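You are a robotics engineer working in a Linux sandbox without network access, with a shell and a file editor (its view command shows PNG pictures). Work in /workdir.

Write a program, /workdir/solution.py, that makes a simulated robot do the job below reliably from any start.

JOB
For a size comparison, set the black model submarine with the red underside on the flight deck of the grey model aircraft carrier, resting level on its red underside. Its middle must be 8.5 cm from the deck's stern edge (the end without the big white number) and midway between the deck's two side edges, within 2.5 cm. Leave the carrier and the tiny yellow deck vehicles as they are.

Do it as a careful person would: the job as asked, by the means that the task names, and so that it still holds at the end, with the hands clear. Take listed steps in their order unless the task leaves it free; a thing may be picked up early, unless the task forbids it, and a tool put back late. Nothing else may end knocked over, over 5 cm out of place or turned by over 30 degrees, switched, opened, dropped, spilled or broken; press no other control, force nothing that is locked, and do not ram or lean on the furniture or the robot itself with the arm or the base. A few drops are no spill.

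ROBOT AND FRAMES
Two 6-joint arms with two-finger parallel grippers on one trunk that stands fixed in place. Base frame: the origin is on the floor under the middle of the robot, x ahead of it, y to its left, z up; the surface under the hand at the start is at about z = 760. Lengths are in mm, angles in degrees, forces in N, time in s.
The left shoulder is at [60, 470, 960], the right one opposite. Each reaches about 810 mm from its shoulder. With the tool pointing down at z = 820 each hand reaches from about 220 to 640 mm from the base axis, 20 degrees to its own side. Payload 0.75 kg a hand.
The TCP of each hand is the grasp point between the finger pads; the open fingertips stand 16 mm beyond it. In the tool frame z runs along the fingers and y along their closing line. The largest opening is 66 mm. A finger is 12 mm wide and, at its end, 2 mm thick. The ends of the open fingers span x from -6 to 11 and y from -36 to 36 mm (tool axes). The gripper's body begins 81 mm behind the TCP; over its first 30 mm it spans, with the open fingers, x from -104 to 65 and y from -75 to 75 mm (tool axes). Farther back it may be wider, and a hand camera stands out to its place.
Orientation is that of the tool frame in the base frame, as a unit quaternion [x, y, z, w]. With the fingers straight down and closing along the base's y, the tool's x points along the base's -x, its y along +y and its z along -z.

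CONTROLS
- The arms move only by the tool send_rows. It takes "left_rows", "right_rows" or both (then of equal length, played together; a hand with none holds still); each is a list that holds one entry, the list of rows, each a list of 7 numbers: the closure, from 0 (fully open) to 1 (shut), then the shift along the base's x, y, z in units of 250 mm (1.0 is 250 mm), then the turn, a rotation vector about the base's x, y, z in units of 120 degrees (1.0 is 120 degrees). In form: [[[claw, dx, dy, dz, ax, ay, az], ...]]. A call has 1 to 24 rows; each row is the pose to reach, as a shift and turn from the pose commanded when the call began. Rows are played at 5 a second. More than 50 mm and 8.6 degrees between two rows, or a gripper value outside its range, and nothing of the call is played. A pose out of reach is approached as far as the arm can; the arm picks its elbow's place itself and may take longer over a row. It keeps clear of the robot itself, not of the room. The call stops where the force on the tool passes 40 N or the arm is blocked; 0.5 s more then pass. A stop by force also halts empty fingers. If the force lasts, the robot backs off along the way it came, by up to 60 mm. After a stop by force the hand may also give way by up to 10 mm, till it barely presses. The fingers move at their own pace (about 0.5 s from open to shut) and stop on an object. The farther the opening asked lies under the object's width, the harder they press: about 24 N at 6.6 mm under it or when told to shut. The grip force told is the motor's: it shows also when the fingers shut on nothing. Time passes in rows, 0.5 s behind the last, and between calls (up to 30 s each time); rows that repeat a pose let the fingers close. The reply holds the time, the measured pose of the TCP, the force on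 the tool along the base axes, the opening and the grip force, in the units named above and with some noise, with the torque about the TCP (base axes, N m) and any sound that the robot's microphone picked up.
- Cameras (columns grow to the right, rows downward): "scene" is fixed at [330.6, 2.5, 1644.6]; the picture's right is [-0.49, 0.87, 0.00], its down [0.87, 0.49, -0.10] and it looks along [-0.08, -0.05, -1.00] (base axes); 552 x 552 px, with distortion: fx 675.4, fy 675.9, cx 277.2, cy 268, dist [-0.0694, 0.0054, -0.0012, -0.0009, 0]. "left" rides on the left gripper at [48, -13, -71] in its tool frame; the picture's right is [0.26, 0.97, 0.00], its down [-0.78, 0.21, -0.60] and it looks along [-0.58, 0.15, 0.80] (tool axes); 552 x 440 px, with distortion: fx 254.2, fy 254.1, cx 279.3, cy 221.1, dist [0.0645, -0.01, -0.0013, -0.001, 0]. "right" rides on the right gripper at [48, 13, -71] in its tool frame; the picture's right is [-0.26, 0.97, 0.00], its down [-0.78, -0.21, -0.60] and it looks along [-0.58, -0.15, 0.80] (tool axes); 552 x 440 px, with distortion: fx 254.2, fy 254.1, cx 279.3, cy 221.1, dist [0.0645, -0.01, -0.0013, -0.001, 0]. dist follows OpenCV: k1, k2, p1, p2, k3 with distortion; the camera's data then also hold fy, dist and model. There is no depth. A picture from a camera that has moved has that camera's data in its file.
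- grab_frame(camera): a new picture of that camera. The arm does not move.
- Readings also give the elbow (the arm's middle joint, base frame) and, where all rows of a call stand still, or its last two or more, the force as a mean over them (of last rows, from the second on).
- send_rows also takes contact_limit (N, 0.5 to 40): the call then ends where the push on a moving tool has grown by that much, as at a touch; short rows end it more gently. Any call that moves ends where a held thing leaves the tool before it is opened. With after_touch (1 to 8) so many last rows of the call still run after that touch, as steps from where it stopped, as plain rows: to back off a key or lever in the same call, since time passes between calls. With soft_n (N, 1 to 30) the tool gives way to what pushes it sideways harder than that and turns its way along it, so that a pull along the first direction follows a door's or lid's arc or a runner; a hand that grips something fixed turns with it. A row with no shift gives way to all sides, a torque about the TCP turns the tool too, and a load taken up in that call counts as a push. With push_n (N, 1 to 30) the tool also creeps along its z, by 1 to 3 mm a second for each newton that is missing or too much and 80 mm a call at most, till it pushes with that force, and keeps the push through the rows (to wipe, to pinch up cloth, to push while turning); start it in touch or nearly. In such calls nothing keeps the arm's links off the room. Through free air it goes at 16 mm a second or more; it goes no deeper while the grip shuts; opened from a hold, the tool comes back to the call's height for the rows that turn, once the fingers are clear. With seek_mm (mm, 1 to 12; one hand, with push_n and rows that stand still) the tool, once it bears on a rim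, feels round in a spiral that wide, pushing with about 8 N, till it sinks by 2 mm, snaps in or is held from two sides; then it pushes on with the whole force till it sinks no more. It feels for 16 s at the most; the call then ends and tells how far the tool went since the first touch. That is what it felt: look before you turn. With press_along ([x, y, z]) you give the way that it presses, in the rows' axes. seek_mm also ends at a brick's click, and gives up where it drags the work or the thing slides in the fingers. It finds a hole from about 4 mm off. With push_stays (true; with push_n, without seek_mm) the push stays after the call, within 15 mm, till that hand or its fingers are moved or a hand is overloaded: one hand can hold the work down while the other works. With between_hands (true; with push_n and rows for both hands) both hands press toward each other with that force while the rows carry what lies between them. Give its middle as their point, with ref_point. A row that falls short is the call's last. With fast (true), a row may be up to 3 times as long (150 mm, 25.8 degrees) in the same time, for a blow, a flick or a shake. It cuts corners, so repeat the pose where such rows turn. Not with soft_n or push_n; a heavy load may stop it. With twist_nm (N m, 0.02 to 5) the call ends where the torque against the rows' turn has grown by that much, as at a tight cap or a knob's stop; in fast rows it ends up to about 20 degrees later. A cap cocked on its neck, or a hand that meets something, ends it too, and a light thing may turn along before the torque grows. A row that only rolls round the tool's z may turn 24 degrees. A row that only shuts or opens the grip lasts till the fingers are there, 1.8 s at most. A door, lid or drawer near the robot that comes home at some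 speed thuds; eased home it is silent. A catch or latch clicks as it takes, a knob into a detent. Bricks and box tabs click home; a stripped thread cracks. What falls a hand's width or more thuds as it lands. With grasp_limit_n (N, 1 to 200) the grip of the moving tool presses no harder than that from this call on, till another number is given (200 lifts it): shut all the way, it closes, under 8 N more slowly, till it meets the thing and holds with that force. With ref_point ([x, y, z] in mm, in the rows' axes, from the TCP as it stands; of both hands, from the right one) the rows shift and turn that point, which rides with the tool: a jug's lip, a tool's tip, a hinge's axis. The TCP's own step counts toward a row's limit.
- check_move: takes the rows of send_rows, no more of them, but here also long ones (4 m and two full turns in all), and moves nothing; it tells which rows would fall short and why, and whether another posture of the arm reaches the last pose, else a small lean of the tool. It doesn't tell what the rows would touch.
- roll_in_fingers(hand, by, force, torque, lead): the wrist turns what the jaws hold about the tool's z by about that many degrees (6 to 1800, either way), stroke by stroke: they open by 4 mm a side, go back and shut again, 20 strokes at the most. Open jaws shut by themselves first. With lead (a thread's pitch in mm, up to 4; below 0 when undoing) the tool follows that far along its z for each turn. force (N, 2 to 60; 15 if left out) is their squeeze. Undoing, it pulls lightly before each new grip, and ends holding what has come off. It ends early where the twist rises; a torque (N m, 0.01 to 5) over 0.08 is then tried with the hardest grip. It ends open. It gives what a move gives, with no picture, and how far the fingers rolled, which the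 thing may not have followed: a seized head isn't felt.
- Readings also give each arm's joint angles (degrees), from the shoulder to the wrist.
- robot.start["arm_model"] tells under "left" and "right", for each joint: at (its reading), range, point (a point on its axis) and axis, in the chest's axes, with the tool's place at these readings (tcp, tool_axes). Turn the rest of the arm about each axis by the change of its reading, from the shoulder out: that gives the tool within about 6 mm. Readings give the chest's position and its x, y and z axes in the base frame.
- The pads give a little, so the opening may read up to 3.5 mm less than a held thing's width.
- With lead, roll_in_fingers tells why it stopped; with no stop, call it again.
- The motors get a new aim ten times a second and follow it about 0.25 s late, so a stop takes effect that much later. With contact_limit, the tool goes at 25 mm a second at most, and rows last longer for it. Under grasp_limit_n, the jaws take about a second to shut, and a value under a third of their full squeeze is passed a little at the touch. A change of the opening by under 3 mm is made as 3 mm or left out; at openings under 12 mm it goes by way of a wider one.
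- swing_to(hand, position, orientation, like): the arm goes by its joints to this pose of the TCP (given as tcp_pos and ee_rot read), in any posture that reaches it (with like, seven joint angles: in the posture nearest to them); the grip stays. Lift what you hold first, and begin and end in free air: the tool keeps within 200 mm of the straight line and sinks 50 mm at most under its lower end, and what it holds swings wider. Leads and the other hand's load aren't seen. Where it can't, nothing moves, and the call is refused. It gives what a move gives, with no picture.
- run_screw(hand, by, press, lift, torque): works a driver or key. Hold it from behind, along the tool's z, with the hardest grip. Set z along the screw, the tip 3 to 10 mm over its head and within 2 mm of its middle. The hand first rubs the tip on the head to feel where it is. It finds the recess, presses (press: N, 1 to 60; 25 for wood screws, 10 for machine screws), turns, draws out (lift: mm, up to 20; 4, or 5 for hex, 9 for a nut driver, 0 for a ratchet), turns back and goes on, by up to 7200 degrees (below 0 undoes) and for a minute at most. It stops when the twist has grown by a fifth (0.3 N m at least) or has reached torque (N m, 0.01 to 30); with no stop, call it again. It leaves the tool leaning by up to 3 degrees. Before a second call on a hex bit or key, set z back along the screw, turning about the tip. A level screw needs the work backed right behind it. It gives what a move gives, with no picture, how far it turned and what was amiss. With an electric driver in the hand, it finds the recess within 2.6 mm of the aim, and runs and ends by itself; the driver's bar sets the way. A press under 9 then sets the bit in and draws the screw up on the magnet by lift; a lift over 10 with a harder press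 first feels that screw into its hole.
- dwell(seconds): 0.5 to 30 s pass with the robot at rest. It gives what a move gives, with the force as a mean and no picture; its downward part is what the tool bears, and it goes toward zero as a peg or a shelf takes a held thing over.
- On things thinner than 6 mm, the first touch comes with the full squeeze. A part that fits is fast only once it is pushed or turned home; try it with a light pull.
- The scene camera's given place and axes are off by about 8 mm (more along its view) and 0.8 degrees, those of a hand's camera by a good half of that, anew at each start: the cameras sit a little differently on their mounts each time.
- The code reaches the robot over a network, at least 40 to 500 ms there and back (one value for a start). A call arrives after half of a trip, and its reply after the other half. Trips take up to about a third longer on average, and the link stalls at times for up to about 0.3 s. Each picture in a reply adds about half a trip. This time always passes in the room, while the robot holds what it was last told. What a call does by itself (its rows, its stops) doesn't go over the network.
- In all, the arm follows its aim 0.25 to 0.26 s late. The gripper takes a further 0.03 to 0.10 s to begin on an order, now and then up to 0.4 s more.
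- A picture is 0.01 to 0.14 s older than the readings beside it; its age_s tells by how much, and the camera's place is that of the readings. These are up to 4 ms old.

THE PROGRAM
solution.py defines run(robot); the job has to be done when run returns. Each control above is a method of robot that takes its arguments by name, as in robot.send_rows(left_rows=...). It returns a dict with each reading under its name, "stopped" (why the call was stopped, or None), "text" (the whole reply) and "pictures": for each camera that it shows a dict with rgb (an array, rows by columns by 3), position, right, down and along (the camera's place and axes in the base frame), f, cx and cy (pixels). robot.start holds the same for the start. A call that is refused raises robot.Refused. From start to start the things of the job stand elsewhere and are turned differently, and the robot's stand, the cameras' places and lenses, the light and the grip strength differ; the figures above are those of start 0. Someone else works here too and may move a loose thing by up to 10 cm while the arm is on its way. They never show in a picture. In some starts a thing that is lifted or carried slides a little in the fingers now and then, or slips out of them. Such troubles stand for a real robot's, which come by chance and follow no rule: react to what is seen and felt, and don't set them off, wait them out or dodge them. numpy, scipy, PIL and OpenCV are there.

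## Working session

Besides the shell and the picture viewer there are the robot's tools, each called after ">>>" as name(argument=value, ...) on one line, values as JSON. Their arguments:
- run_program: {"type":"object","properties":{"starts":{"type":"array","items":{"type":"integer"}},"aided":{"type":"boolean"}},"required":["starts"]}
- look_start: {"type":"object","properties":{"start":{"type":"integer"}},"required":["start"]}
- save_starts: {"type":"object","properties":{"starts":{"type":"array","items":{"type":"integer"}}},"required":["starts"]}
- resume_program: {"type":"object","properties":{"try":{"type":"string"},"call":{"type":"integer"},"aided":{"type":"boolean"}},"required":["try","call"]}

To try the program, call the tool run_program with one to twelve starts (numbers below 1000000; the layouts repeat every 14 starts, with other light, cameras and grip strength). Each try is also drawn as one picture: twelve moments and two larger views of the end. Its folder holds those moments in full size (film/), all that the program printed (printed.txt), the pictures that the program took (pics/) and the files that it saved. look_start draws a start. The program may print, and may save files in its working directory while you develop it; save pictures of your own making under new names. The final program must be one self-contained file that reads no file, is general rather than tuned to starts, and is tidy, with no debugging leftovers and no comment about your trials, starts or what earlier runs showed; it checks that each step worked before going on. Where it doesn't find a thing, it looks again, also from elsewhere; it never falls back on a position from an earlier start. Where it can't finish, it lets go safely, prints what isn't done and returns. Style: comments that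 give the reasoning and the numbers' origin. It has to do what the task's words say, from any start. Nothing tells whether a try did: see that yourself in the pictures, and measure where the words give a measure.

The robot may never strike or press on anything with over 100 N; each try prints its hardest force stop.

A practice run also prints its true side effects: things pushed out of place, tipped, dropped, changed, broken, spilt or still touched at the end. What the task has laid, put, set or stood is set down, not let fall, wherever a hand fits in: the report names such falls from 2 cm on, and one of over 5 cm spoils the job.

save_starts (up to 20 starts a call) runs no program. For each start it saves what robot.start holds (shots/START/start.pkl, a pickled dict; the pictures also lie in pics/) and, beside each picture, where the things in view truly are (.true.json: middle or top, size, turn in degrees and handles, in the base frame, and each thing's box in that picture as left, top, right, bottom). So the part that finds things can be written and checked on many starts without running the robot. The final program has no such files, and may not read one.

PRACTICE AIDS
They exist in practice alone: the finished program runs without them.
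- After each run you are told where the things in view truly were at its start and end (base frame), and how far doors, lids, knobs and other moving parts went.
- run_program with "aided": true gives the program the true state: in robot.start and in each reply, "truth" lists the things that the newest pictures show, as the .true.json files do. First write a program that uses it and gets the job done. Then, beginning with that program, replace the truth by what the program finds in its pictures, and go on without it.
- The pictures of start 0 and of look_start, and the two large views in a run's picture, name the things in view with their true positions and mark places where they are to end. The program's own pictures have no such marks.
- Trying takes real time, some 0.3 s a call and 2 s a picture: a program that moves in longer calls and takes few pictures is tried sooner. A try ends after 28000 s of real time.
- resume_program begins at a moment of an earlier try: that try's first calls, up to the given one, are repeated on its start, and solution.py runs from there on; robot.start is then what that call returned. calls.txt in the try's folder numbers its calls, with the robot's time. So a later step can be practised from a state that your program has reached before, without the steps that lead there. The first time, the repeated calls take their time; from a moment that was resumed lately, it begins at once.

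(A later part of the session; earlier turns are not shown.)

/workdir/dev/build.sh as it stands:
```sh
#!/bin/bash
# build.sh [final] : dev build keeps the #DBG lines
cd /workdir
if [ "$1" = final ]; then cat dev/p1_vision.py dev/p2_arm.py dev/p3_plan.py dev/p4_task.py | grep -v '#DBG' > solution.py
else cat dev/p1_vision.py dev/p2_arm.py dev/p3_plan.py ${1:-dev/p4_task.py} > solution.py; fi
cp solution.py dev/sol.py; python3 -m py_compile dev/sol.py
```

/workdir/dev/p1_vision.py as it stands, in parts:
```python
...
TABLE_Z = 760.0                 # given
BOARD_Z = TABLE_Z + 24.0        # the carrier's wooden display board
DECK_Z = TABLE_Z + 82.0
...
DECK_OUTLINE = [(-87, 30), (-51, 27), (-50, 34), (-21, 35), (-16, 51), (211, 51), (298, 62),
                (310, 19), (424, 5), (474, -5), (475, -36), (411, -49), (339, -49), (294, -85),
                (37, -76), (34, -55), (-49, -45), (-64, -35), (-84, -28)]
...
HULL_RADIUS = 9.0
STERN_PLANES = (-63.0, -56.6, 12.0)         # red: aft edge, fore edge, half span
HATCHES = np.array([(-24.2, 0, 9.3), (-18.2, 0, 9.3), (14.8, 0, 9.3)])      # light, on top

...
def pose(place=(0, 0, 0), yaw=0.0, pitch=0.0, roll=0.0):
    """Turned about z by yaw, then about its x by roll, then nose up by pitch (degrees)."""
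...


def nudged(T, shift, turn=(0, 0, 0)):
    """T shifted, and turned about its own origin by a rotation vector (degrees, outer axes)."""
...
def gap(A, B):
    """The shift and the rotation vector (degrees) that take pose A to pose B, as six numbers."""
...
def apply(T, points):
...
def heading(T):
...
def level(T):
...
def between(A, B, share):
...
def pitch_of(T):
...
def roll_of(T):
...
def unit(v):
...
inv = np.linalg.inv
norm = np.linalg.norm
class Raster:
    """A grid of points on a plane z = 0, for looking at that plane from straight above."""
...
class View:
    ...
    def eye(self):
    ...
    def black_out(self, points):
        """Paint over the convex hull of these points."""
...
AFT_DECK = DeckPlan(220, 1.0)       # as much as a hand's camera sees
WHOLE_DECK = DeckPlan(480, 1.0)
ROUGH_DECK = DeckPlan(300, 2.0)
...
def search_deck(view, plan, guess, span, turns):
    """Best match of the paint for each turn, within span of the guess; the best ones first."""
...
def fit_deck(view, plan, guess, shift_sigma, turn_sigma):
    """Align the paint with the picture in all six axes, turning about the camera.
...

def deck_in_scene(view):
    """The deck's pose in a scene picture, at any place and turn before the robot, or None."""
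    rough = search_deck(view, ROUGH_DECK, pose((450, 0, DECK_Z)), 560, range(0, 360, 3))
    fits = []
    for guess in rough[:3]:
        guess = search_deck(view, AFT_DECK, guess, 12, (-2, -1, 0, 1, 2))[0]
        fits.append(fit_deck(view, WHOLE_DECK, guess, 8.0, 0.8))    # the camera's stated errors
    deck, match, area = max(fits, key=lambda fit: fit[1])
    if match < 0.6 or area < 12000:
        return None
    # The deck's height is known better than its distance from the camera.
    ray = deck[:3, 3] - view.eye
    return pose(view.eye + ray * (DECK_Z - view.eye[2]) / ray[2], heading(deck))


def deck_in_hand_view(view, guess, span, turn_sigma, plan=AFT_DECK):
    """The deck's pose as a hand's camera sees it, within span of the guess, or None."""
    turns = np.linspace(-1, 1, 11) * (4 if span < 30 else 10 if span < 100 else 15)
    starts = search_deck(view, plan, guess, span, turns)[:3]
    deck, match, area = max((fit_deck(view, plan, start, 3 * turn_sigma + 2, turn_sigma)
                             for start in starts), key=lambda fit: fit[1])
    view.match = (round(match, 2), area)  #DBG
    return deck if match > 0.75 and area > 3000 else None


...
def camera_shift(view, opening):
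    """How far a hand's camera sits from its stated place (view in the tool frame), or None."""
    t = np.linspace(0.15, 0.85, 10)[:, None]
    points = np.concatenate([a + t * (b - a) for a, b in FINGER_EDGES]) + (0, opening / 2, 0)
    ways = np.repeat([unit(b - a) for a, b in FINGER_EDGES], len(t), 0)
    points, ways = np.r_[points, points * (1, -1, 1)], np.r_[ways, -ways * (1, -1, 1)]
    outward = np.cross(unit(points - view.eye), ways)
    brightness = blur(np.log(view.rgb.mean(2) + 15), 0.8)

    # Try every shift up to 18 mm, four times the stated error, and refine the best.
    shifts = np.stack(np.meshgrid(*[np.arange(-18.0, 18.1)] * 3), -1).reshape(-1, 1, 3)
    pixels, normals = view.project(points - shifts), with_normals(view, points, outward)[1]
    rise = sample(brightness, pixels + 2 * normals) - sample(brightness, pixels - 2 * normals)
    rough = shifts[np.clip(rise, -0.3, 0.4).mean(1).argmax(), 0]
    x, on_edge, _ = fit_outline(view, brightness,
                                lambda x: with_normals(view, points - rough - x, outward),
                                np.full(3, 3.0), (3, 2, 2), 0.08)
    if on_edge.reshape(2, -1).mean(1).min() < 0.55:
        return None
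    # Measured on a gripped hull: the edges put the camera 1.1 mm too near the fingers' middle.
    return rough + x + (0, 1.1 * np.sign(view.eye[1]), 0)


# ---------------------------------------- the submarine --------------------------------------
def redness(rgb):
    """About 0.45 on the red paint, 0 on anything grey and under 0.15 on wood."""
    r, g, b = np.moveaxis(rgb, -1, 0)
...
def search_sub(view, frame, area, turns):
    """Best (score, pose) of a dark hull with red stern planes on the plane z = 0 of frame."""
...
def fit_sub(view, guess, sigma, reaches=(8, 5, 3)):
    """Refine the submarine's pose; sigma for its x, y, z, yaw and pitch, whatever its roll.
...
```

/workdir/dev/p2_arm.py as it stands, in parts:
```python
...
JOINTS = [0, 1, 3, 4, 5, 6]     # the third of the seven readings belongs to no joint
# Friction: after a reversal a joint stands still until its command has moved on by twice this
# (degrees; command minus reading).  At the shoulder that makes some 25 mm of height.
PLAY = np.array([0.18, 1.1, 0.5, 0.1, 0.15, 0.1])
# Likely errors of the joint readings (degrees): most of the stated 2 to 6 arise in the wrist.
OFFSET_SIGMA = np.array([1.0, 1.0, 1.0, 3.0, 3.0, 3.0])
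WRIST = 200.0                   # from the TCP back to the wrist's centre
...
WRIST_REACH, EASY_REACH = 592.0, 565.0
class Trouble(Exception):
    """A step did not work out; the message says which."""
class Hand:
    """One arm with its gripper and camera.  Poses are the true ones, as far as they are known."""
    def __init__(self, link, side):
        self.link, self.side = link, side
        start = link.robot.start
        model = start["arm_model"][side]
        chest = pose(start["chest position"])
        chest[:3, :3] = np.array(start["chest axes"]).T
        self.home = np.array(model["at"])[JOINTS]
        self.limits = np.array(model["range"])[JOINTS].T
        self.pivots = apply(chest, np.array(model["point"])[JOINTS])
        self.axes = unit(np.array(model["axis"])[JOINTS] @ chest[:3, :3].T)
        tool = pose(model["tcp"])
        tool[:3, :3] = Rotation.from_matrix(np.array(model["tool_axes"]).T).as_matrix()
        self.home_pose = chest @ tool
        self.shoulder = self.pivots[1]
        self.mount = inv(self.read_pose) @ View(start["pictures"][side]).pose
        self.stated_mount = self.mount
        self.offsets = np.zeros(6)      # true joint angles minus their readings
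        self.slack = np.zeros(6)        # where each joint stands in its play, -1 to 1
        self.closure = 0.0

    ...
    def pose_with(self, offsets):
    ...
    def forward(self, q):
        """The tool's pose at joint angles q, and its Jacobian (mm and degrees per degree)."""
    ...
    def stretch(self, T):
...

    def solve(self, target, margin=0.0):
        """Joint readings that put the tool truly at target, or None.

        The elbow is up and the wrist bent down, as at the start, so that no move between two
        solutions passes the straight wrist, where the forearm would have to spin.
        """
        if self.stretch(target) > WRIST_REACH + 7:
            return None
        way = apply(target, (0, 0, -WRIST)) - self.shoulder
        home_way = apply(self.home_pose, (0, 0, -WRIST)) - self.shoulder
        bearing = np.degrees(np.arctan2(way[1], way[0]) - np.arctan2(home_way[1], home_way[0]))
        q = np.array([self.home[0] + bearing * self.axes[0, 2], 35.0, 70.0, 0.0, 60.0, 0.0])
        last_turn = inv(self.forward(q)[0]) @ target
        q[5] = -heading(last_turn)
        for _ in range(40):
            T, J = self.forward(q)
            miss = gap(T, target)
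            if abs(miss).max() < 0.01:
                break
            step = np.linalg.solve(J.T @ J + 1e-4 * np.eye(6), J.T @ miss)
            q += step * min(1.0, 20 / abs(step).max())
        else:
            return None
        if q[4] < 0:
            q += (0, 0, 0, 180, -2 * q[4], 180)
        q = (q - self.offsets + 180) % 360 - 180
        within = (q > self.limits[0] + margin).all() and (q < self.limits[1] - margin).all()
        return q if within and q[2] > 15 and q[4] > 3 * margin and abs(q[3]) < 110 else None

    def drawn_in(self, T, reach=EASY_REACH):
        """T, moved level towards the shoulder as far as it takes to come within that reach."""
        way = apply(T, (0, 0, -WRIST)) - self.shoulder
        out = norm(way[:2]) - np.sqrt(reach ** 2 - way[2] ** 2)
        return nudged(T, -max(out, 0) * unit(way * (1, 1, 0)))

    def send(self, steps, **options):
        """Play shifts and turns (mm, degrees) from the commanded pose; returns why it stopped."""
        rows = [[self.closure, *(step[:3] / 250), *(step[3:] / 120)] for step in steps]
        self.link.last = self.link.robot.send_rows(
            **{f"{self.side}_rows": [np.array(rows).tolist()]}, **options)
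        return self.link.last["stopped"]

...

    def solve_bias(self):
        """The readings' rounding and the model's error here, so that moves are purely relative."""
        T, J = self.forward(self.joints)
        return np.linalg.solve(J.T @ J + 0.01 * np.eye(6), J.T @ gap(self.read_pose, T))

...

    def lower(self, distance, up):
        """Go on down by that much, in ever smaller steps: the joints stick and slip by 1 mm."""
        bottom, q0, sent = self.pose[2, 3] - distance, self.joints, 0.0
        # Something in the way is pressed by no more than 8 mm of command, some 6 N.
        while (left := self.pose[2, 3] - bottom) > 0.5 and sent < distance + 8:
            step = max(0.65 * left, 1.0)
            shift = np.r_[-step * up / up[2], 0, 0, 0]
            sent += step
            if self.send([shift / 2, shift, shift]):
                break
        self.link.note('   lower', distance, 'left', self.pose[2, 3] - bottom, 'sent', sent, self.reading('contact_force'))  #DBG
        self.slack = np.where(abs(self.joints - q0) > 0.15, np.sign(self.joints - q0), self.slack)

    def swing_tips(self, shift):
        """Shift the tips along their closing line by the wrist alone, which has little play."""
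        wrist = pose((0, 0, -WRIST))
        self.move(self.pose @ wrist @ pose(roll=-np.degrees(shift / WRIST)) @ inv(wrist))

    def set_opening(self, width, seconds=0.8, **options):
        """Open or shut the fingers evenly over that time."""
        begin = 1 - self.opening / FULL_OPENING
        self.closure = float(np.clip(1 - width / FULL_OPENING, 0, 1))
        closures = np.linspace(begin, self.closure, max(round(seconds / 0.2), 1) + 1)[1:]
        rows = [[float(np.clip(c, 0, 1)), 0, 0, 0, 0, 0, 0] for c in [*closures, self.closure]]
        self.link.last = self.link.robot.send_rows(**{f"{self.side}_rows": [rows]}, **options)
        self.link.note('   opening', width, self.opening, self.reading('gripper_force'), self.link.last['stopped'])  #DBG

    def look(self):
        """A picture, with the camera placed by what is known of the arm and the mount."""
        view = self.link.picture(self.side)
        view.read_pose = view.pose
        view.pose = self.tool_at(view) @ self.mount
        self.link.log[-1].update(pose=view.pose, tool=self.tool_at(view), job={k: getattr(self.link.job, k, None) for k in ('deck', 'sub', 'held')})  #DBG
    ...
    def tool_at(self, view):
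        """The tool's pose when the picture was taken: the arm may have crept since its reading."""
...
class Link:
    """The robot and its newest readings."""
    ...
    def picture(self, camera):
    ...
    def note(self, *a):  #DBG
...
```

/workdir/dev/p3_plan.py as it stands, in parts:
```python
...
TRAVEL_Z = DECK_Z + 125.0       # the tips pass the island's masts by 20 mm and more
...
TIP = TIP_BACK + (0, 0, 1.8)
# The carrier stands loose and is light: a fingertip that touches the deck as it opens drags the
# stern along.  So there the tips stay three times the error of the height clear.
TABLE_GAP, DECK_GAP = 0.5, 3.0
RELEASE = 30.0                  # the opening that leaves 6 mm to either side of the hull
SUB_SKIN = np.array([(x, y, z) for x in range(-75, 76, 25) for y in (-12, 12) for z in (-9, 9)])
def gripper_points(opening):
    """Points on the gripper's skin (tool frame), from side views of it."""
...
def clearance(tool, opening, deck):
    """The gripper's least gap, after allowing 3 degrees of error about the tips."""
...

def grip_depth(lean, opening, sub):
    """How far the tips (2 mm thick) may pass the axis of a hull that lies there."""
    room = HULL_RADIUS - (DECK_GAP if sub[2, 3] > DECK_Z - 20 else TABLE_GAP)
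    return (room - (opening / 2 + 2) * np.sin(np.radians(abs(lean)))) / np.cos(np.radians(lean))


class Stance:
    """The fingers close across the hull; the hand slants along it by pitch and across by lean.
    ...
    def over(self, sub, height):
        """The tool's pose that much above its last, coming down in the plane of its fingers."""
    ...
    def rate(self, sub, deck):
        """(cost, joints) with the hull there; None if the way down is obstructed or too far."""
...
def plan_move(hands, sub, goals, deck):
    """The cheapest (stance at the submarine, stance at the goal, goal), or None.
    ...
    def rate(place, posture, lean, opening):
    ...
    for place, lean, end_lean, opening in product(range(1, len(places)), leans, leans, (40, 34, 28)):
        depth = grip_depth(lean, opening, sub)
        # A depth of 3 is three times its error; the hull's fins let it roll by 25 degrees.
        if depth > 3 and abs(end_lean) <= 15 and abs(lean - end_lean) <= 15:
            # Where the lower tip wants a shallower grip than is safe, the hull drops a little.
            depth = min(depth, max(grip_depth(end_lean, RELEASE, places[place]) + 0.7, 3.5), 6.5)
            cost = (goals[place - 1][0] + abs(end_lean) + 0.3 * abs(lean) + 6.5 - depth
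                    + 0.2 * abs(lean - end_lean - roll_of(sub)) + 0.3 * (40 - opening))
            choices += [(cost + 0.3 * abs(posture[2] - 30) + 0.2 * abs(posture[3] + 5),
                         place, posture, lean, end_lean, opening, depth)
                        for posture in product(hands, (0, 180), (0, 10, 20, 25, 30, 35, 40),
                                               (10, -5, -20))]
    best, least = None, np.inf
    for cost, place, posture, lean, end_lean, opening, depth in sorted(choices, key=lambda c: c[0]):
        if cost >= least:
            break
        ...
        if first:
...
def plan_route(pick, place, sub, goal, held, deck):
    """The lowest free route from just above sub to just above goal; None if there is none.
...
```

```bash
cd /workdir; python3 - <<'E'
import re
def rep(path, a, b):
    s=open(path).read(); assert s.count(a)==1,(path,a[:60],s.count(a)); open(path,'w').write(s.replace(a,b))
def cut(path, a, b, new):
    s=open(path).read(); i=s.index(a); j=s.index(b,i); open(path,'w').write(s[:i]+new+s[j:])
P1,P2,P3='dev/p1_vision.py','dev/p2_arm.py','dev/p3_plan.py'
cut(P1,"    if on_edge.reshape(2, -1)","\n\n# ---------------------------------------- the submarine","    return rough + x if on_edge.reshape(2, -1).mean(1).min() > 0.55 else None\n")
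rep(P1,"HATCHES = np.array([(-24.2, 0, 9.3), (-18.2, 0, 9.3), (14.8, 0, 9.3)])      # light, on top","HATCHES = np.array([(-24.2, 0.2, 9.3), (-18.2, 0.2, 9.3), (14.8, 0.2, 9.3)])    # light, on top")
cut(P1,"def deck_in_scene(view):","def deck_in_hand_view",'''def find_deck(view, turn_sigma=0.8, last=None):
    """The deck's pose: near its last one, else at any place and turn before the robot; or None.

    turn_sigma is the camera's error, by default as stated for the scene camera.
    """
    if last is None:
        rough = search_deck(view, ROUGH_DECK, pose((450, 0, DECK_Z)), 560, range(0, 360, 3))[:3]
    starts = [search_deck(view, AFT_DECK, guess, 12, (-2, -1, 0, 1, 2))[0]
              for guess in (rough if last is None else [last])]
    deck, match, area = max((fit_deck(view, WHOLE_DECK, start, 8.0, turn_sigma)
                             for start in starts), key=lambda fit: fit[1])
    view.match = (round(float(match), 2), area)  #DBG
    if match < 0.6 or area < 12000:
        return None if last is None else find_deck(view, turn_sigma)
    # The deck's height is known better than its distance from the camera.
    ray = deck[:3, 3] - view.eye
    return pose(view.eye + ray * (DECK_Z - view.eye[2]) / ray[2], heading(deck))


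''')
rep(P1,"view.match = (round(match, 2), area)  #DBG\n    return deck if","view.match = (round(float(match), 2), area)  #DBG\n    return deck if")

rep(P2,'''# Friction: after a reversal a joint stands still until its command has moved on by twice this
# (degrees; command minus reading).  At the shoulder that makes some 25 mm of height.
PLAY = np.array([0.18, 1.1, 0.5, 0.1, 0.15, 0.1])
''','''# Friction, as command minus reading in degrees: a moving joint trails by PLAY, which at the
# shoulder makes 25 mm of height after a reversal; a joint at rest sticks up to STICTION.
PLAY = np.array([0.18, 1.1, 0.5, 0.1, 0.15, 0.1])
STICTION = np.array([0.2, 1.1, 0.55, 1.0, 0.6, 0.6])
''')
rep(P2,"        self.slack = np.zeros(6)        # where each joint stands in its play, -1 to 1\n","        self.aim = self.joints          # the joints' command, as far as it can be followed\n")
cut(P2,"    def solve(self, target, margin=0.0):","    def drawn_in",'''    def inverse(self, target, q):
        """The joint angles near q at which the model's tool is at target, or None."""
        for _ in range(40):
            T, J = self.forward(q)
            miss = gap(T, target)
            if abs(miss).max() < 0.01:
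                return q
            step = np.linalg.solve(J.T @ J + 1e-4 * np.eye(6), J.T @ miss)
            q = q + step * min(1.0, 20 / abs(step).max())
        return None

    def solve(self, target, margin=0.0):
        """Joint readings that put the tool truly at target, or None.

        The elbow is up and the wrist bent down, as at the start, so that no move between two
        solutions passes the straight wrist, where the forearm would have to spin.
        """
        if self.stretch(target) > WRIST_REACH + 7:
            return None
        way = apply(target, (0, 0, -WRIST)) - self.shoulder
        home_way = apply(self.home_pose, (0, 0, -WRIST)) - self.shoulder
        bearing = np.degrees(np.arctan2(way[1], way[0]) - np.arctan2(home_way[1], home_way[0]))
        q = np.array([self.home[0] + bearing * self.axes[0, 2], 35.0, 70.0, 0.0, 60.0, 0.0])
        q[5] = -heading(inv(self.forward(q)[0]) @ target)
        if (q := self.inverse(target, q)) is None:
            return None
        if q[4] < 0:
            q += (0, 0, 0, 180, -2 * q[4], 180)
        q = (q - self.offsets + 180) % 360 - 180
        within = (q > self.limits[0] + margin).all() and (q < self.limits[1] - margin).all()
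        return q if within and q[2] > 15 and q[4] > 3 * margin and abs(q[3]) < 110 else None

''')
cut(P2,"    def send(self, steps, **options):","    def solve_bias",'''    def play(self, path, aim, **options):
        """Lead the command along these poses of the model, which end at the joint angles aim.

        Returns why the move was stopped, or None.
        """
        path, before, stopped = [self.forward(self.aim)[0], *path], self.joints, None
        while len(path) > 1 and not stopped:
            steps = [gap(path[0], T) for T in path[1:21]]
            rows = [[self.closure, *(step[:3] / 250), *(step[3:] / 120)] for step in steps]
            self.link.last = self.link.robot.send_rows(
                **{f"{self.side}_rows": [np.array(rows).tolist()]}, **options)
            path, stopped = path[20:], self.link.last["stopped"]
        moved = self.joints - before
        lead = np.where(abs(moved) > 1, PLAY * np.sign(moved),
                        np.clip(aim - self.joints, -STICTION, STICTION))
        self.aim = self.joints + (0 if stopped else lead)   # a stop puts it where the tool is
        return stopped

    def command(self, aim):
        """Set the command to these joint angles close by."""
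        return self.play([self.forward(aim)[0]] * 3, aim)

    def move(self, target, speed=120.0, by_joints=False, **options):
        """One go at target (speed in mm/s), in a straight line or with the joints turning evenly.

        The command leads by the play that each joint has to cross, so that small moves and
        reversals arrive too.  Returns why the move was stopped, or None.
        """
        q0, q1 = self.joints, self.solve(target)
        if q1 is None:
            raise Trouble(f"the {self.side} hand cannot reach {target[:3, 3].round()}")
        q1 = q1 + self.solve_bias()
        way = np.sign(q1 - q0) * (abs(q1 - q0) > 0.08)
        # Four fifths only: falling short is made good by the next go, overshooting is not.
        lead, now = PLAY * way * np.where(abs(q1 - q0) > 1, 1.0, 0.8), (self.aim - q0).clip(-PLAY, PLAY)
        lead = np.where((lead - now) * way > 0, lead, now)
        # The first row takes up the play, so that the joints then set off together.
        first, last = q0 + 0.8 * lead + 0.2 * now, q1 + lead
        begin, end = self.forward(first)[0], self.forward(last)[0]
        whole = gap(begin, end)
        # Rows last 0.2 s and may differ by 50 mm and 8.6 degrees.
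        count = int(np.ceil(max(norm(whole[:3]) / (0.2 * speed), norm(whole[3:]) / 6, 1)))
        if by_joints:
            count = max(count, int(np.ceil(abs(q1 - q0).max() / 3)))
            path = [self.forward(q)[0] for q in np.linspace(first, last, count + 1)]
        else:
            path = [between(begin, end, k / count) for k in range(count + 1)]
        return self.play(path + [end, end], last, **options)    # two more rows to settle

''')
cut(P2,"    def lower(self, distance, up):","    def set_opening",'''    def lower(self, distance, up):
        """Go on down by that much, in ever smaller steps: the joints stick and slip by 1 mm."""
        bottom, sent = self.pose[2, 3] - distance, 0.0
        # Something in the way is pressed by no more than 8 mm of command, some 6 N.
        while (left := self.pose[2, 3] - bottom) > 0.5 and sent < distance + 8:
            step = max(0.65 * left, 1.0)
            sent += step
            target = nudged(self.forward(self.aim)[0], -step * up / up[2])
            aim = self.inverse(target, self.aim)
            if aim is None or self.command(aim):
                break
        self.link.note('   lower', distance, 'left', self.pose[2, 3] - bottom, 'sent', sent, 'lead', self.aim - self.joints)  #DBG
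        # While the command leads, the arm creeps on after it at up to 0.3 mm/s.
        self.command(self.joints)
        self.link.note('   relaxed', self.pose[2, 3] - bottom)  #DBG

    def centre_on(self, point):
        """Swing the middle between the fingers onto that point, by the wrist alone.

        It sticks and then jumps by 1 or 2 mm, so this goes on till it happens to land well.
        """
        wrist = pose((0, 0, -WRIST))
        for go in range(10):
            miss = apply(inv(self.pose), point)[1]
            self.link.note('   miss', miss)  #DBG
            if abs(miss) < 0.3 + 0.05 * go:
                break
            swing = pose(roll=-np.degrees(miss * (1 + 0.1 * go) / WRIST))
            target = self.forward(self.joints)[0] @ wrist @ swing @ inv(wrist)
            self.command(self.inverse(target, self.joints))

''')
rep(P3,"cost + 0.3 * abs(posture[2] - 30) + 0.2 * abs(posture[3] + 5)","cost + 0.3 * abs(posture[2] - 30) + 0.2 * abs(posture[3] - 4)")
rep(P3,"(10, -5, -20))]","(16, 4, -8, -20))]")
E
cat > dev/p4_task.py <<'E'


# ---------------------------------------------------------------------------------------------
# The job
# ---------------------------------------------------------------------------------------------
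PARKING = [(300, 560, 1080), (130, 620, 1130)]      # for the left hand; the right one mirrors it
TABLE_AREA = Raster(120, 760, -620, 620, 2.0)
DECK_AREA = Raster(-170, 400, -160, 140, 2.0)
NEAR_AREA = Raster(-210, 210, -160, 160, 1.5)       # round a submarine moved by up to 100 mm
SURFACES = [(0.0, DECK_OUTLINE), (BOARD_Z - DECK_Z, [(-112, -117), (520, -117), (520, 91), (-112, 91)])]
KEEL = np.array([(-30, 0, 0), (50, 0, 0)])          # the hull is full width between these
SAIL = np.array([(x, y, z) for x in (26, 47) for y in (-4, 4) for z in (0, 28)])
UP = np.array([0, 0, 1.0])
ROLL_PER_MM = 6.0       # a finger that pushes the hull rolls it: 6.4 degrees, less its slip
# The job allows 25 mm and asks for "level"; these leave room for the errors of measuring.
NEAR_ENOUGH, LEVEL_ENOUGH = 12.0, 4.0


class Job:
    def __init__(self, robot):
        self.link = Link(robot)
        self.hands = [Hand(self.link, side) for side in ("left", "right")]
        self.deck = self.sub = None     # poses, as last seen
        self.scene_deck = None          # the deck's pose by the scene camera
        self.surveyed = None            # the hand and turn that deck and sub were measured with
        self.held = None                # the submarine's pose in the tool frame
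        self.taken = None               # the stance and the place that it was lifted from
        self.note = self.link.note; self.link.job = self  #DBG

    @property
    def goal(self):
        return self.deck @ pose((0, 0, HULL_RADIUS))

    def rise(self, hand):
        """Up to travelling height, in the plane of the fingers, which may flank the hull."""
        across = hand.pose[:3, 1]
        up = unit(UP - across * across[2])
        if (climb := TRAVEL_Z - hand.pose[2, 3]) > 10:
            reach = max(hand.stretch(hand.pose), EASY_REACH)
            hand.go(hand.drawn_in(nudged(hand.pose, up * climb / up[2]), reach), tolerance=15)

    def hover(self, stance, spot, **options):
        """Over spot at travelling height."""
        self.rise(stance.hand)
        target = stance.hand.drawn_in(stance.over(spot, TRAVEL_Z - spot[2, 3]), WRIST_REACH)
        stance.hand.go(target, by_joints=True, **options)

    def park(self, hand, spot=PARKING[0]):
        self.rise(hand)
        place = np.multiply(spot, (1, np.sign(hand.shoulder[1]), 1))
        if norm(hand.pose[:3, 3] - place) > 30:
            hand.go(pose(place, yaw=180, roll=180), tolerance=25, speed=200, by_joints=True)

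    # ------------------------------------------ looking --------------------------------------
    def overview(self):
        """Rough places from the scene camera, with the arms out of its way."""
        self.deck = self.scene_deck = self.sub = self.surveyed = None
        best = 0.12                     # bare wood and deck score less
        for spot in PARKING:
            for hand in sorted(self.hands, key=lambda hand: hand.pose[2, 3]):
                self.park(hand, spot)
            view = self.link.picture("scene")
            if (deck := find_deck(view)) is None:
                continue
            self.deck = self.scene_deck = deck
            for frame, area in ((pose((0, 0, TABLE_Z + HULL_RADIUS)), TABLE_AREA),
                                (self.goal, DECK_AREA)):
                score, sub = search_sub(view, frame, area, range(0, 360, 4))
                sub = self.on_surface(sub, view.eye)
                self.note('scene deck', deck[:3, 3], heading(deck), 'sub', score, sub[:3, 3], heading(sub))  #DBG
                if score > best:
                    best, self.sub = score, sub
            if best > 0.3:
                return
        for hand in self.hands:
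            if self.deck is None:
                hand.go(hand.home_pose, speed=200, by_joints=True)
                self.deck = find_deck(hand.look(), 4.0)
                self.park(hand)
        if self.deck is None:
            raise Trouble("the carrier is not seen")

    def on_surface(self, sub, eye):
        """sub, moved along the line of sight onto the first surface that is under it."""
        way = sub[:3, 3] - eye
        for z, corners in [*SURFACES, (TABLE_Z - DECK_Z, None)]:
            place = eye + way * (self.goal[2, 3] + z - eye[2]) / way[2]
            if corners is None or cv2.pointPolygonTest(
                    np.float32(corners), apply(inv(self.deck), place)[:2].tolist(), False) > 0:
                return pose(place, heading(sub))

    def survey(self, stance):
        """Find where the camera sits and how the hand truly stands, from a look at the deck."""
        hand = stance.hand
        for other in self.hands:
            if other is not hand:
                self.park(other)
        self.rise(hand)
        hand.set_opening(40)
        # Over the goal, where it matters most; else over the nearest painted stretch.
        spots = [self.goal @ pose((x, y, 0)) for x, y in ((0, 0), (35, 10), (120, 20), (220, 10))]
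        spots.sort(key=lambda spot: hand.stretch(spot @ stance.tool) > WRIST_REACH + 10)
        for spot in spots:
            target = hand.drawn_in(stance.over(spot, TRAVEL_Z - spot[2, 3]))
            if hand.solve(target) is None:
                continue
            hand.go(target, by_joints=True, tolerance=12)
            view = hand.look()
            view.pose = hand.stated_mount
            shift = camera_shift(view, hand.opening)
            self.note('camera shift', shift)  #DBG
            if shift is None:
                continue
            hand.mount = nudged(hand.stated_mount, shift)
            view.pose = hand.tool_at(view) @ hand.mount
            aft = (inv(self.deck) @ spot)[0, 3] < 100
            seen = deck_in_hand_view(view, self.deck, 120, 6.0, AFT_DECK if aft else WHOLE_DECK)
            self.note('survey', view.match)  #DBG
            if seen is not None:
                break
        else:
            raise Trouble(f"the {hand.side} camera does not see both deck and fingertips")
        in_tool = inv(hand.pose) @ seen
        moved = norm(gap(self.deck, seen)[:2]) > 55     # more than all errors together
        expected = pose((*seen[:2, 3], DECK_Z), heading(seen)) if moved else self.deck

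        def residuals(offsets):
            # The deck is level and its height known; its place only as the scene camera saw it.
            miss = gap(expected, hand.pose_with(offsets) @ in_tool)
            return np.r_[miss / (10, 10, 1.5, 0.3, 0.3, 0.7), offsets / OFFSET_SIGMA]

        hand.offsets = least_squares(residuals, hand.offsets).x
        deck = level(hand.pose @ in_tool)
        self.note('offsets', hand.offsets, 'deck before', gap(self.deck, seen), 'after', gap(self.deck, hand.pose @ in_tool))  #DBG
        if self.sub is not None and not moved:
            self.sub = deck @ inv(self.deck) @ self.sub
        self.deck, self.surveyed = deck, (hand, stance.turn)

    def spot_sub(self, view, guess, z_sigma=4.0):
        """The submarine's pose in a hand's picture, at the guess or round about; or None."""
        sub, quality, marked = fit_sub(view, guess, (5, 5, z_sigma, 3, 1.5))
        for z in (TABLE_Z, DECK_Z):
            if marked and quality > 0.65:
                break
            frame = pose((*guess[:2, 3], self.goal[2, 3] + z - DECK_Z), heading(guess))
            rough = search_sub(view, frame, NEAR_AREA, range(0, 360, 4))[1]
            sub, quality, marked = fit_sub(view, self.on_surface(rough, view.eye), (5, 5, 5, 3, 4))
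        self.note('spot', quality, marked, sub[:3, 3], np.array([heading(sub), pitch_of(sub), roll_of(sub)]), 'moved', gap(guess, sub)[:3])  #DBG
        return sub if marked and quality > 0.65 else None

    def look_round(self):
        """Search along the carrier's near side with the hands' cameras."""
        side = np.sign(inv(self.deck)[1, 3])
        for hand in self.hands:
            stance = min((Stance(hand, turn, 30, 0, 0, 40, 0) for turn in (0, 180)),
                         key=lambda stance: hand.stretch(self.goal @ stance.tool))
            if self.surveyed != (hand, stance.turn):
                self.survey(stance)
            for x in (-80, 60, 200, 340, 480):
                spot = self.goal @ pose((x, 120 * side, 0))
                if stance.rate(nudged(spot, 100 * UP), self.deck) is not None:
                    self.hover(stance, spot, tolerance=15)
                    if (sub := self.spot_sub(hand.look(), spot)) is not None:
                        return sub
        raise Trouble("the submarine is not seen")

    def carrier_moved(self):
        """Whether the scene camera sees the carrier elsewhere now; the deck's pose then follows."""
        if self.scene_deck is None:
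            return False
        view = self.link.picture("scene")
        seen = find_deck(view, last=self.scene_deck)
        self.note('carrier', view.match, seen is not None and gap(self.scene_deck, seen))  #DBG
        if seen is None or norm(gap(self.scene_deck, seen) * (1, 1, 0, 0, 0, 3)) < 10:
            return False
        self.deck, self.scene_deck = self.deck @ inv(self.scene_deck) @ seen, seen
        return True

    # ------------------------------------------ taking ---------------------------------------
    def approach(self, pick):
        """Come down over the hull in steps, looking at each; False if it is not as planned."""
        hand, planned = pick.hand, self.sub
        top = TRAVEL_Z - planned[2, 3]
        self.rise(hand)
        hand.set_opening(pick.opening)
        for height in [top] + [h for h in (110, 55, 25) if h < top - 30]:
            hand.go(pick.over(self.sub, height), speed=100, by_joints=height == top)
            sub = self.spot_sub(hand.look(), self.sub)
            if sub is None and height < top:
                self.rise(hand)
                sub = self.spot_sub(hand.look(), self.sub)
            self.sub = sub
            if sub is None or norm(gap(level(planned), level(sub)) * (1, 1, 1, 0, 0, 2)) > 9:
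                return False
        return True

    def see_flanked(self, hand):
        """Measure the hull between the fingers."""
        sub = self.spot_sub(hand.look(), self.sub)
        if sub is None or abs((inv(hand.pose) @ sub)[1, 3]) > hand.opening / 2 - 5:
            raise Trouble("the submarine is not between the fingers")
        self.sub = sub

    def grip(self, pick, roll):
        """Shut the fingers on the hull so that it ends up rolled by about that much.

        It rolls as far as the first finger pushes it, so half a millimetre off centre matters.
        The same effect rights a hull that lies on its bilge.
        """
        hand = pick.hand
        hand.move(pick.over(self.sub, 5), speed=25)
        self.see_flanked(hand)
        hand.lower(hand.pose[2, 3] - pick.over(self.sub, 0)[2, 3], level(self.sub)[:3, :3] @ pick.up)
        room = pick.opening / 2 - HULL_RADIUS - 1.5
        for attempt in range(5):
            self.see_flanked(hand)
            push = np.clip((roll_of(self.sub) - roll) / ROLL_PER_MM, -room, room)
            hand.centre_on(apply(level(self.sub), (0, push, 0)))
            self.note('push', push, 'height', hand.pose[2, 3] - pick.over(self.sub, 0)[2, 3]); before = hand.pose  #DBG
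            # Under 8 N the fingers close slowly and do not kick the hull; then hold it firmly.
            hand.set_opening(0, 0.2, grasp_limit_n=5)
            hand.set_opening(0, 0.4, grasp_limit_n=200)
            if not hand.holding:
                raise Trouble("the fingers have not caught the submarine")
            self.held = inv(hand.pose) @ self.sub
            self.held[1, 3] = 0
            self.measure_held(hand, hand.look(), (4, 2, 3, 2, 3), (8, 5, 3))
            self.note('GRIP wanted', roll, 'got', roll_of(hand.pose @ self.held), 'in tool', self.held[:3, 3], 'jump', (inv(before) @ hand.pose)[:3, 3])  #DBG
            # A gripped hull marks the fingers' middle more exactly than their edges did.
            correction = (0, -0.7 * self.held[1, 3], 0)
            hand.mount, self.held = nudged(hand.mount, correction), nudged(self.held, correction)
            self.sub = hand.pose @ self.held
            # What is left is made good by leaning the hand when the hull is set down.
            if abs(roll_of(self.sub) - roll) < 5 + attempt or attempt == 4:
                return
            hand.set_opening(pick.opening, 1.2)

    def measure_held(self, hand, view, sigma, reaches):
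        """Fit the hull in the grip; returns the fit's quality, 0 if it is no good."""
        tool = hand.tool_at(view)
        sub, quality, marked = fit_sub(view, tool @ self.held, sigma, reaches)
        self.note('held', quality, marked, hand.opening, sub[:3, 3], np.array([heading(sub), pitch_of(sub), roll_of(sub)]), 'moved', gap(tool @ self.held, sub))  #DBG
        if marked and quality > 0.5:
            self.held = inv(tool) @ sub
            return quality
        return 0.0

    def see_held(self, hand):
        """Check on the hull in the grip, where it may slide; the pads only keep it centred."""
        view, before, fits = hand.look(), self.held, []
        for slide, reaches in ((2, (3, 2)), (4, (8, 5, 3)), (10, (16, 10, 6, 3))):
            quality = self.measure_held(hand, view, (slide, 0.4, slide, 0.5, slide), reaches)
            change, self.held = self.held, before
            # The changing background alone moves the fit by up to 2 degrees.
            if slide == 2 and quality and abs(gap(before, change) * (2, 2, 2, 1, 1, 1)).max() < 2:
                return
            fits.append((quality, change))
        self.held = max(fits, key=lambda fit: fit[0])[1]

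    # ------------------------------------------ putting --------------------------------------
    def carry(self, pick, place, goal):
        hand = pick.hand
        route = plan_route(pick, place, self.sub, goal, self.held, self.deck)
        self.note('route', route and np.array([(inv(self.deck) @ T)[:3, 3] for T in route]).round().tolist())  #DBG
        self.taken = (pick, level(self.sub))
        if route is None:       # a wide turn, say: that is safe only above the island
            self.hover(place, goal, speed=80)
            route = [place.over(goal, 30)]
        for target in route:
            if norm(gap(hand.pose, target)[:3]) > 8:
                hand.go(target, speed=70, tolerance=8)
                self.see_held(hand)

    def levelled(self, place, goal, height):
        """The tool's pose that holds the hull level over the goal, or as nearly as is possible."""
        hand, planned = place.hand, place.over(goal, height)
        exact = nudged(goal, height * UP) @ inv(self.held)
        for share in (1.0, 0.7, 0.4):
            tool = hand.drawn_in(between(planned, exact, share), WRIST_REACH + 3)
            if (hand.solve(tool) is not None
                    and clearance(nudged(tool, (6 - height) * UP), RELEASE, self.deck) > 0):
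                return tool
        return planned

    def set_down(self, place, goal):
        hand, surface = place.hand, goal[2, 3] - HULL_RADIUS
        for height in (28, 10):
            hand.go(self.levelled(place, goal, height), speed=35, tolerance=4)
            self.see_held(hand)
        # Stop just short of touching: pressed with as little as 1 N, the carrier is dragged.
        keel = apply(hand.pose @ self.held, KEEL)[:, 2].min() - HULL_RADIUS - surface
        tips = apply(hand.pose, gripper_points(RELEASE))[:, 2].min() - surface
        self.note('keel', keel, 'tips', tips)  #DBG
        hand.lower(min(keel - 1.5, tips - tip_gap(goal)), UP)
        self.sub = hand.pose @ self.held
        self.sub[2, 3] = goal[2, 3]
        if not hand.holding:
            raise Trouble("the submarine slipped out of the fingers")
        hand.set_opening(RELEASE, 1.6)
        self.note('released, tips', apply(hand.pose, gripper_points(RELEASE))[:, 2].min() - surface); hand.look()  #DBG
        self.held = self.taken = None
        across = hand.pose[:3, 1]
        out = nudged(hand.pose, 25 * unit(UP - across * across[2]))
        hand.go(hand.drawn_in(out, WRIST_REACH + 6), speed=30, tolerance=12)

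    def inspect(self, place):
        """Measure the submarine on the deck, from above; returns its distance and its roll."""
        hand = place.hand
        hand.set_opening(46)
        hand.go(place.over(self.sub, 65), speed=60, tolerance=10)
        view = hand.look()
        self.sub = self.spot_sub(view, self.sub, 1.5)
        if self.sub is None:
            raise Trouble("the submarine is not seen where it was set down")
        for part in (SUB_SKIN, SAIL):
            view.black_out(apply(self.sub, part))
        seen = deck_in_hand_view(view, self.deck, 20, 0.4)
        self.note('deck again', view.match, seen is not None and gap(self.deck, seen))  #DBG
        if seen is not None:
            self.deck = level(seen)
        elif self.carrier_moved():
            raise Trouble("the carrier has been moved")
        miss = (inv(self.goal) @ self.sub)[:3, 3]
        self.note('result', miss, roll_of(self.sub))  #DBG
        return norm(miss), abs(roll_of(self.sub))

    def let_go(self, hand):
        """After trouble: a lifted hull goes back where it came from, or at least down."""
        if hand.holding and self.taken is not None:
            try:
                self.hover(*self.taken, speed=80)
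                self.set_down(*self.taken)
            except (Trouble, self.link.robot.Refused) as trouble:
                print(f"Trouble: {trouble}.")
                if hand.holding:
                    sub = hand.pose @ self.held
                    fall = sub[2, 3] - self.on_surface(sub, sub[:3, 3] + UP * 1000)[2, 3]
                    hand.lower(fall - 3, UP)
        if hand.closure == 1:
            if not hand.holding:
                self.rise(hand)
            hand.set_opening(RELEASE, 1.6)

    # ------------------------------------------ the whole ------------------------------------
    def plan(self):
        # Best along the deck and heading as the ship does; the job allows it reversed, too.
        goals = [(0, self.goal), (25, self.goal @ pose(yaw=180))]
        plan = plan_move(self.hands, self.sub, goals, self.deck)
        if plan is None:
            # Neither hand reaches both places: pass it on along the table beside the board.
            goals = [(0.1 * x + turn / 10, self.goal @ pose((x, -165, TABLE_Z - DECK_Z), turn))
                     for x in (0, 40, 80, 120) for turn in (0, 180)]
            goals = [goal for goal in goals if norm(gap(self.sub, goal[1])[:3]) > 30]
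            plan = plan_move(self.hands, self.sub, goals, self.deck)
        if plan is None:
            raise Trouble("no hand can take the submarine where it lies")
        self.note('PLAN', plan[0].text, '->', plan[1].lean, (inv(self.deck) @ self.sub)[:3, 3], heading(inv(self.deck) @ plan[2]))  #DBG
        return plan

    def attempt(self):
        """Take the submarine and set it down; returns its distance from the goal and its roll."""
        if self.sub is None:
            self.overview()
        for _ in range(8):
            if self.sub is None:
                self.sub = self.look_round()
            pick, place, goal = self.plan()
            if self.surveyed != (pick.hand, pick.turn):
                self.survey(pick)
            elif self.approach(pick):
                break
        else:
            raise Trouble("the submarine does not stay in one place")
        self.grip(pick, pick.lean - place.lean)
        if self.carrier_moved():
            raise Trouble("the carrier has been moved")
        self.carry(pick, place, goal)
        in_deck = inv(self.deck) @ goal
        if self.carrier_moved():
            goal = self.deck @ in_deck
            if place.rate(goal, self.deck) is None:
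                raise Trouble("the carrier has been moved out of reach")
            self.hover(place, goal, speed=80)
        self.set_down(place, goal)
        return self.inspect(place)


def run(robot):
    job, amiss = Job(robot), None
    for attempt in range(7):
        try:
            if job.sub is None:
                for hand in job.hands:
                    job.let_go(hand)
                job.held = job.taken = None
            distance, roll = job.attempt()
            # Each further go risks a knock, so a little more roll is let pass each time.
            if distance < NEAR_ENOUGH and roll < LEVEL_ENOUGH + attempt:
                amiss = None
                break
            amiss = f"the submarine lies {distance:.0f} mm off, rolled by {roll:.0f} degrees"
        except (Trouble, robot.Refused) as trouble:
            amiss, job.sub = str(trouble), None
            job.note('TROUBLE', trouble); job.surveyed and job.surveyed[0].look()  #DBG
        print(f"Trouble: {amiss}.")
    for hand in job.hands:
        try:
            job.let_go(hand)
            job.park(hand)
        except (Trouble, robot.Refused) as trouble:
            print(f"The {hand.side} hand is not parked: {trouble}.")
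    print(f"Not done: {amiss}." if amiss else "Done: the submarine rests on the aft flight deck.")
    job.link.picture("scene")  #DBG
    import pickle; pickle.dump(job.link.log, open('log.pkl', 'wb'))  #DBG
E
python3 - <<'E'
def rep(path, a, b):
    s=open(path).read(); assert s.count(a)==1,(path,a[:60],s.count(a)); open(path,'w').write(s.replace(a,b))
P3='/workdir/dev/p3_plan.py'
rep(P3,'''# The carrier stands loose and is light: a fingertip that touches the deck as it opens drags the
# stern along.  So there the tips stay three times the error of the height clear.
TABLE_GAP, DECK_GAP = 0.5, 3.0
''','')
rep(P3,'''def grip_depth(lean, opening, sub):''','''def tip_gap(sub):
    """How far the tips stay above what a hull that lies there rests on.

    The carrier stands loose and is light: a fingertip that touches the deck as it opens drags the
    stern along.  So there the tips stay clear by three times the error of the height.
    """
    return 3.0 if sub[2, 3] > DECK_Z - 20 else 0.5


def grip_depth(lean, opening, sub):''')
rep(P3,"room = HULL_RADIUS - (DECK_GAP if sub[2, 3] > DECK_Z - 20 else TABLE_GAP)","room = HULL_RADIUS - tip_gap(sub)")
E
cat > dev/brief.py <<'E'
import sys,re
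# compact account of a run: truth (when it changes) next to the main estimates
for run in sys.argv[1:]:
    print('==',run,open(run+'/printed.txt').read().strip()[-600:]);prev=None;miss=[]
    for l in open(run+'/notes.txt'):
        l=re.sub(r'\[ ','[',re.sub(' +',' ',l.strip()));w=l.split()
        if w[1]=='PIC':
            t=re.findall(r'\(\[(.*?)\], (\S+), (\S+)\)',l);cur=' | '.join(a.replace('.0','').replace(',','')+' y'+b.replace('.0','')+(' t'+c if c!='None' else '') for a,b,c in t);pic=w[2]
        elif w[1]=='miss': miss.append(w[2])
        elif w[1]=='push': print(' ',l,'misses',' '.join(miss));miss=[]
        elif w[1] in ('GRIP','result','TROUBLE','PLAN','released,') or (w[1]=='go' and 'None' not in l) or (w[1]=='carrier' and ('False' in l or max(abs(float(x)) for x in re.findall(r'\[(.*?)\]',l)[0].split())>3)):
            print(' ',l[:150],'  P%s %s'%(pic,cur) if cur!=prev else '');prev=cur
        elif w[1]=='held' and (w[3]=='False' or float(w[2])<0.5 or max(abs(float(x)) for x in re.findall(r'\[(.*?)\]',l)[2].split())>2.5) and lastw!='opening': print('   ',l[:130],'P%s %s'%(pic,cur))
        elif w[1]=='spot' and (w[3]=='False' or float(w[2])<0.7): print('   ',l[:110],'P%s %s'%(pic,cur))
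        if w[1]!='PIC': lastw=w[1]
E
dev/build.sh; python3 -m pyflakes solution.py 2>/dev/null | head
```

```text
(no output)
```

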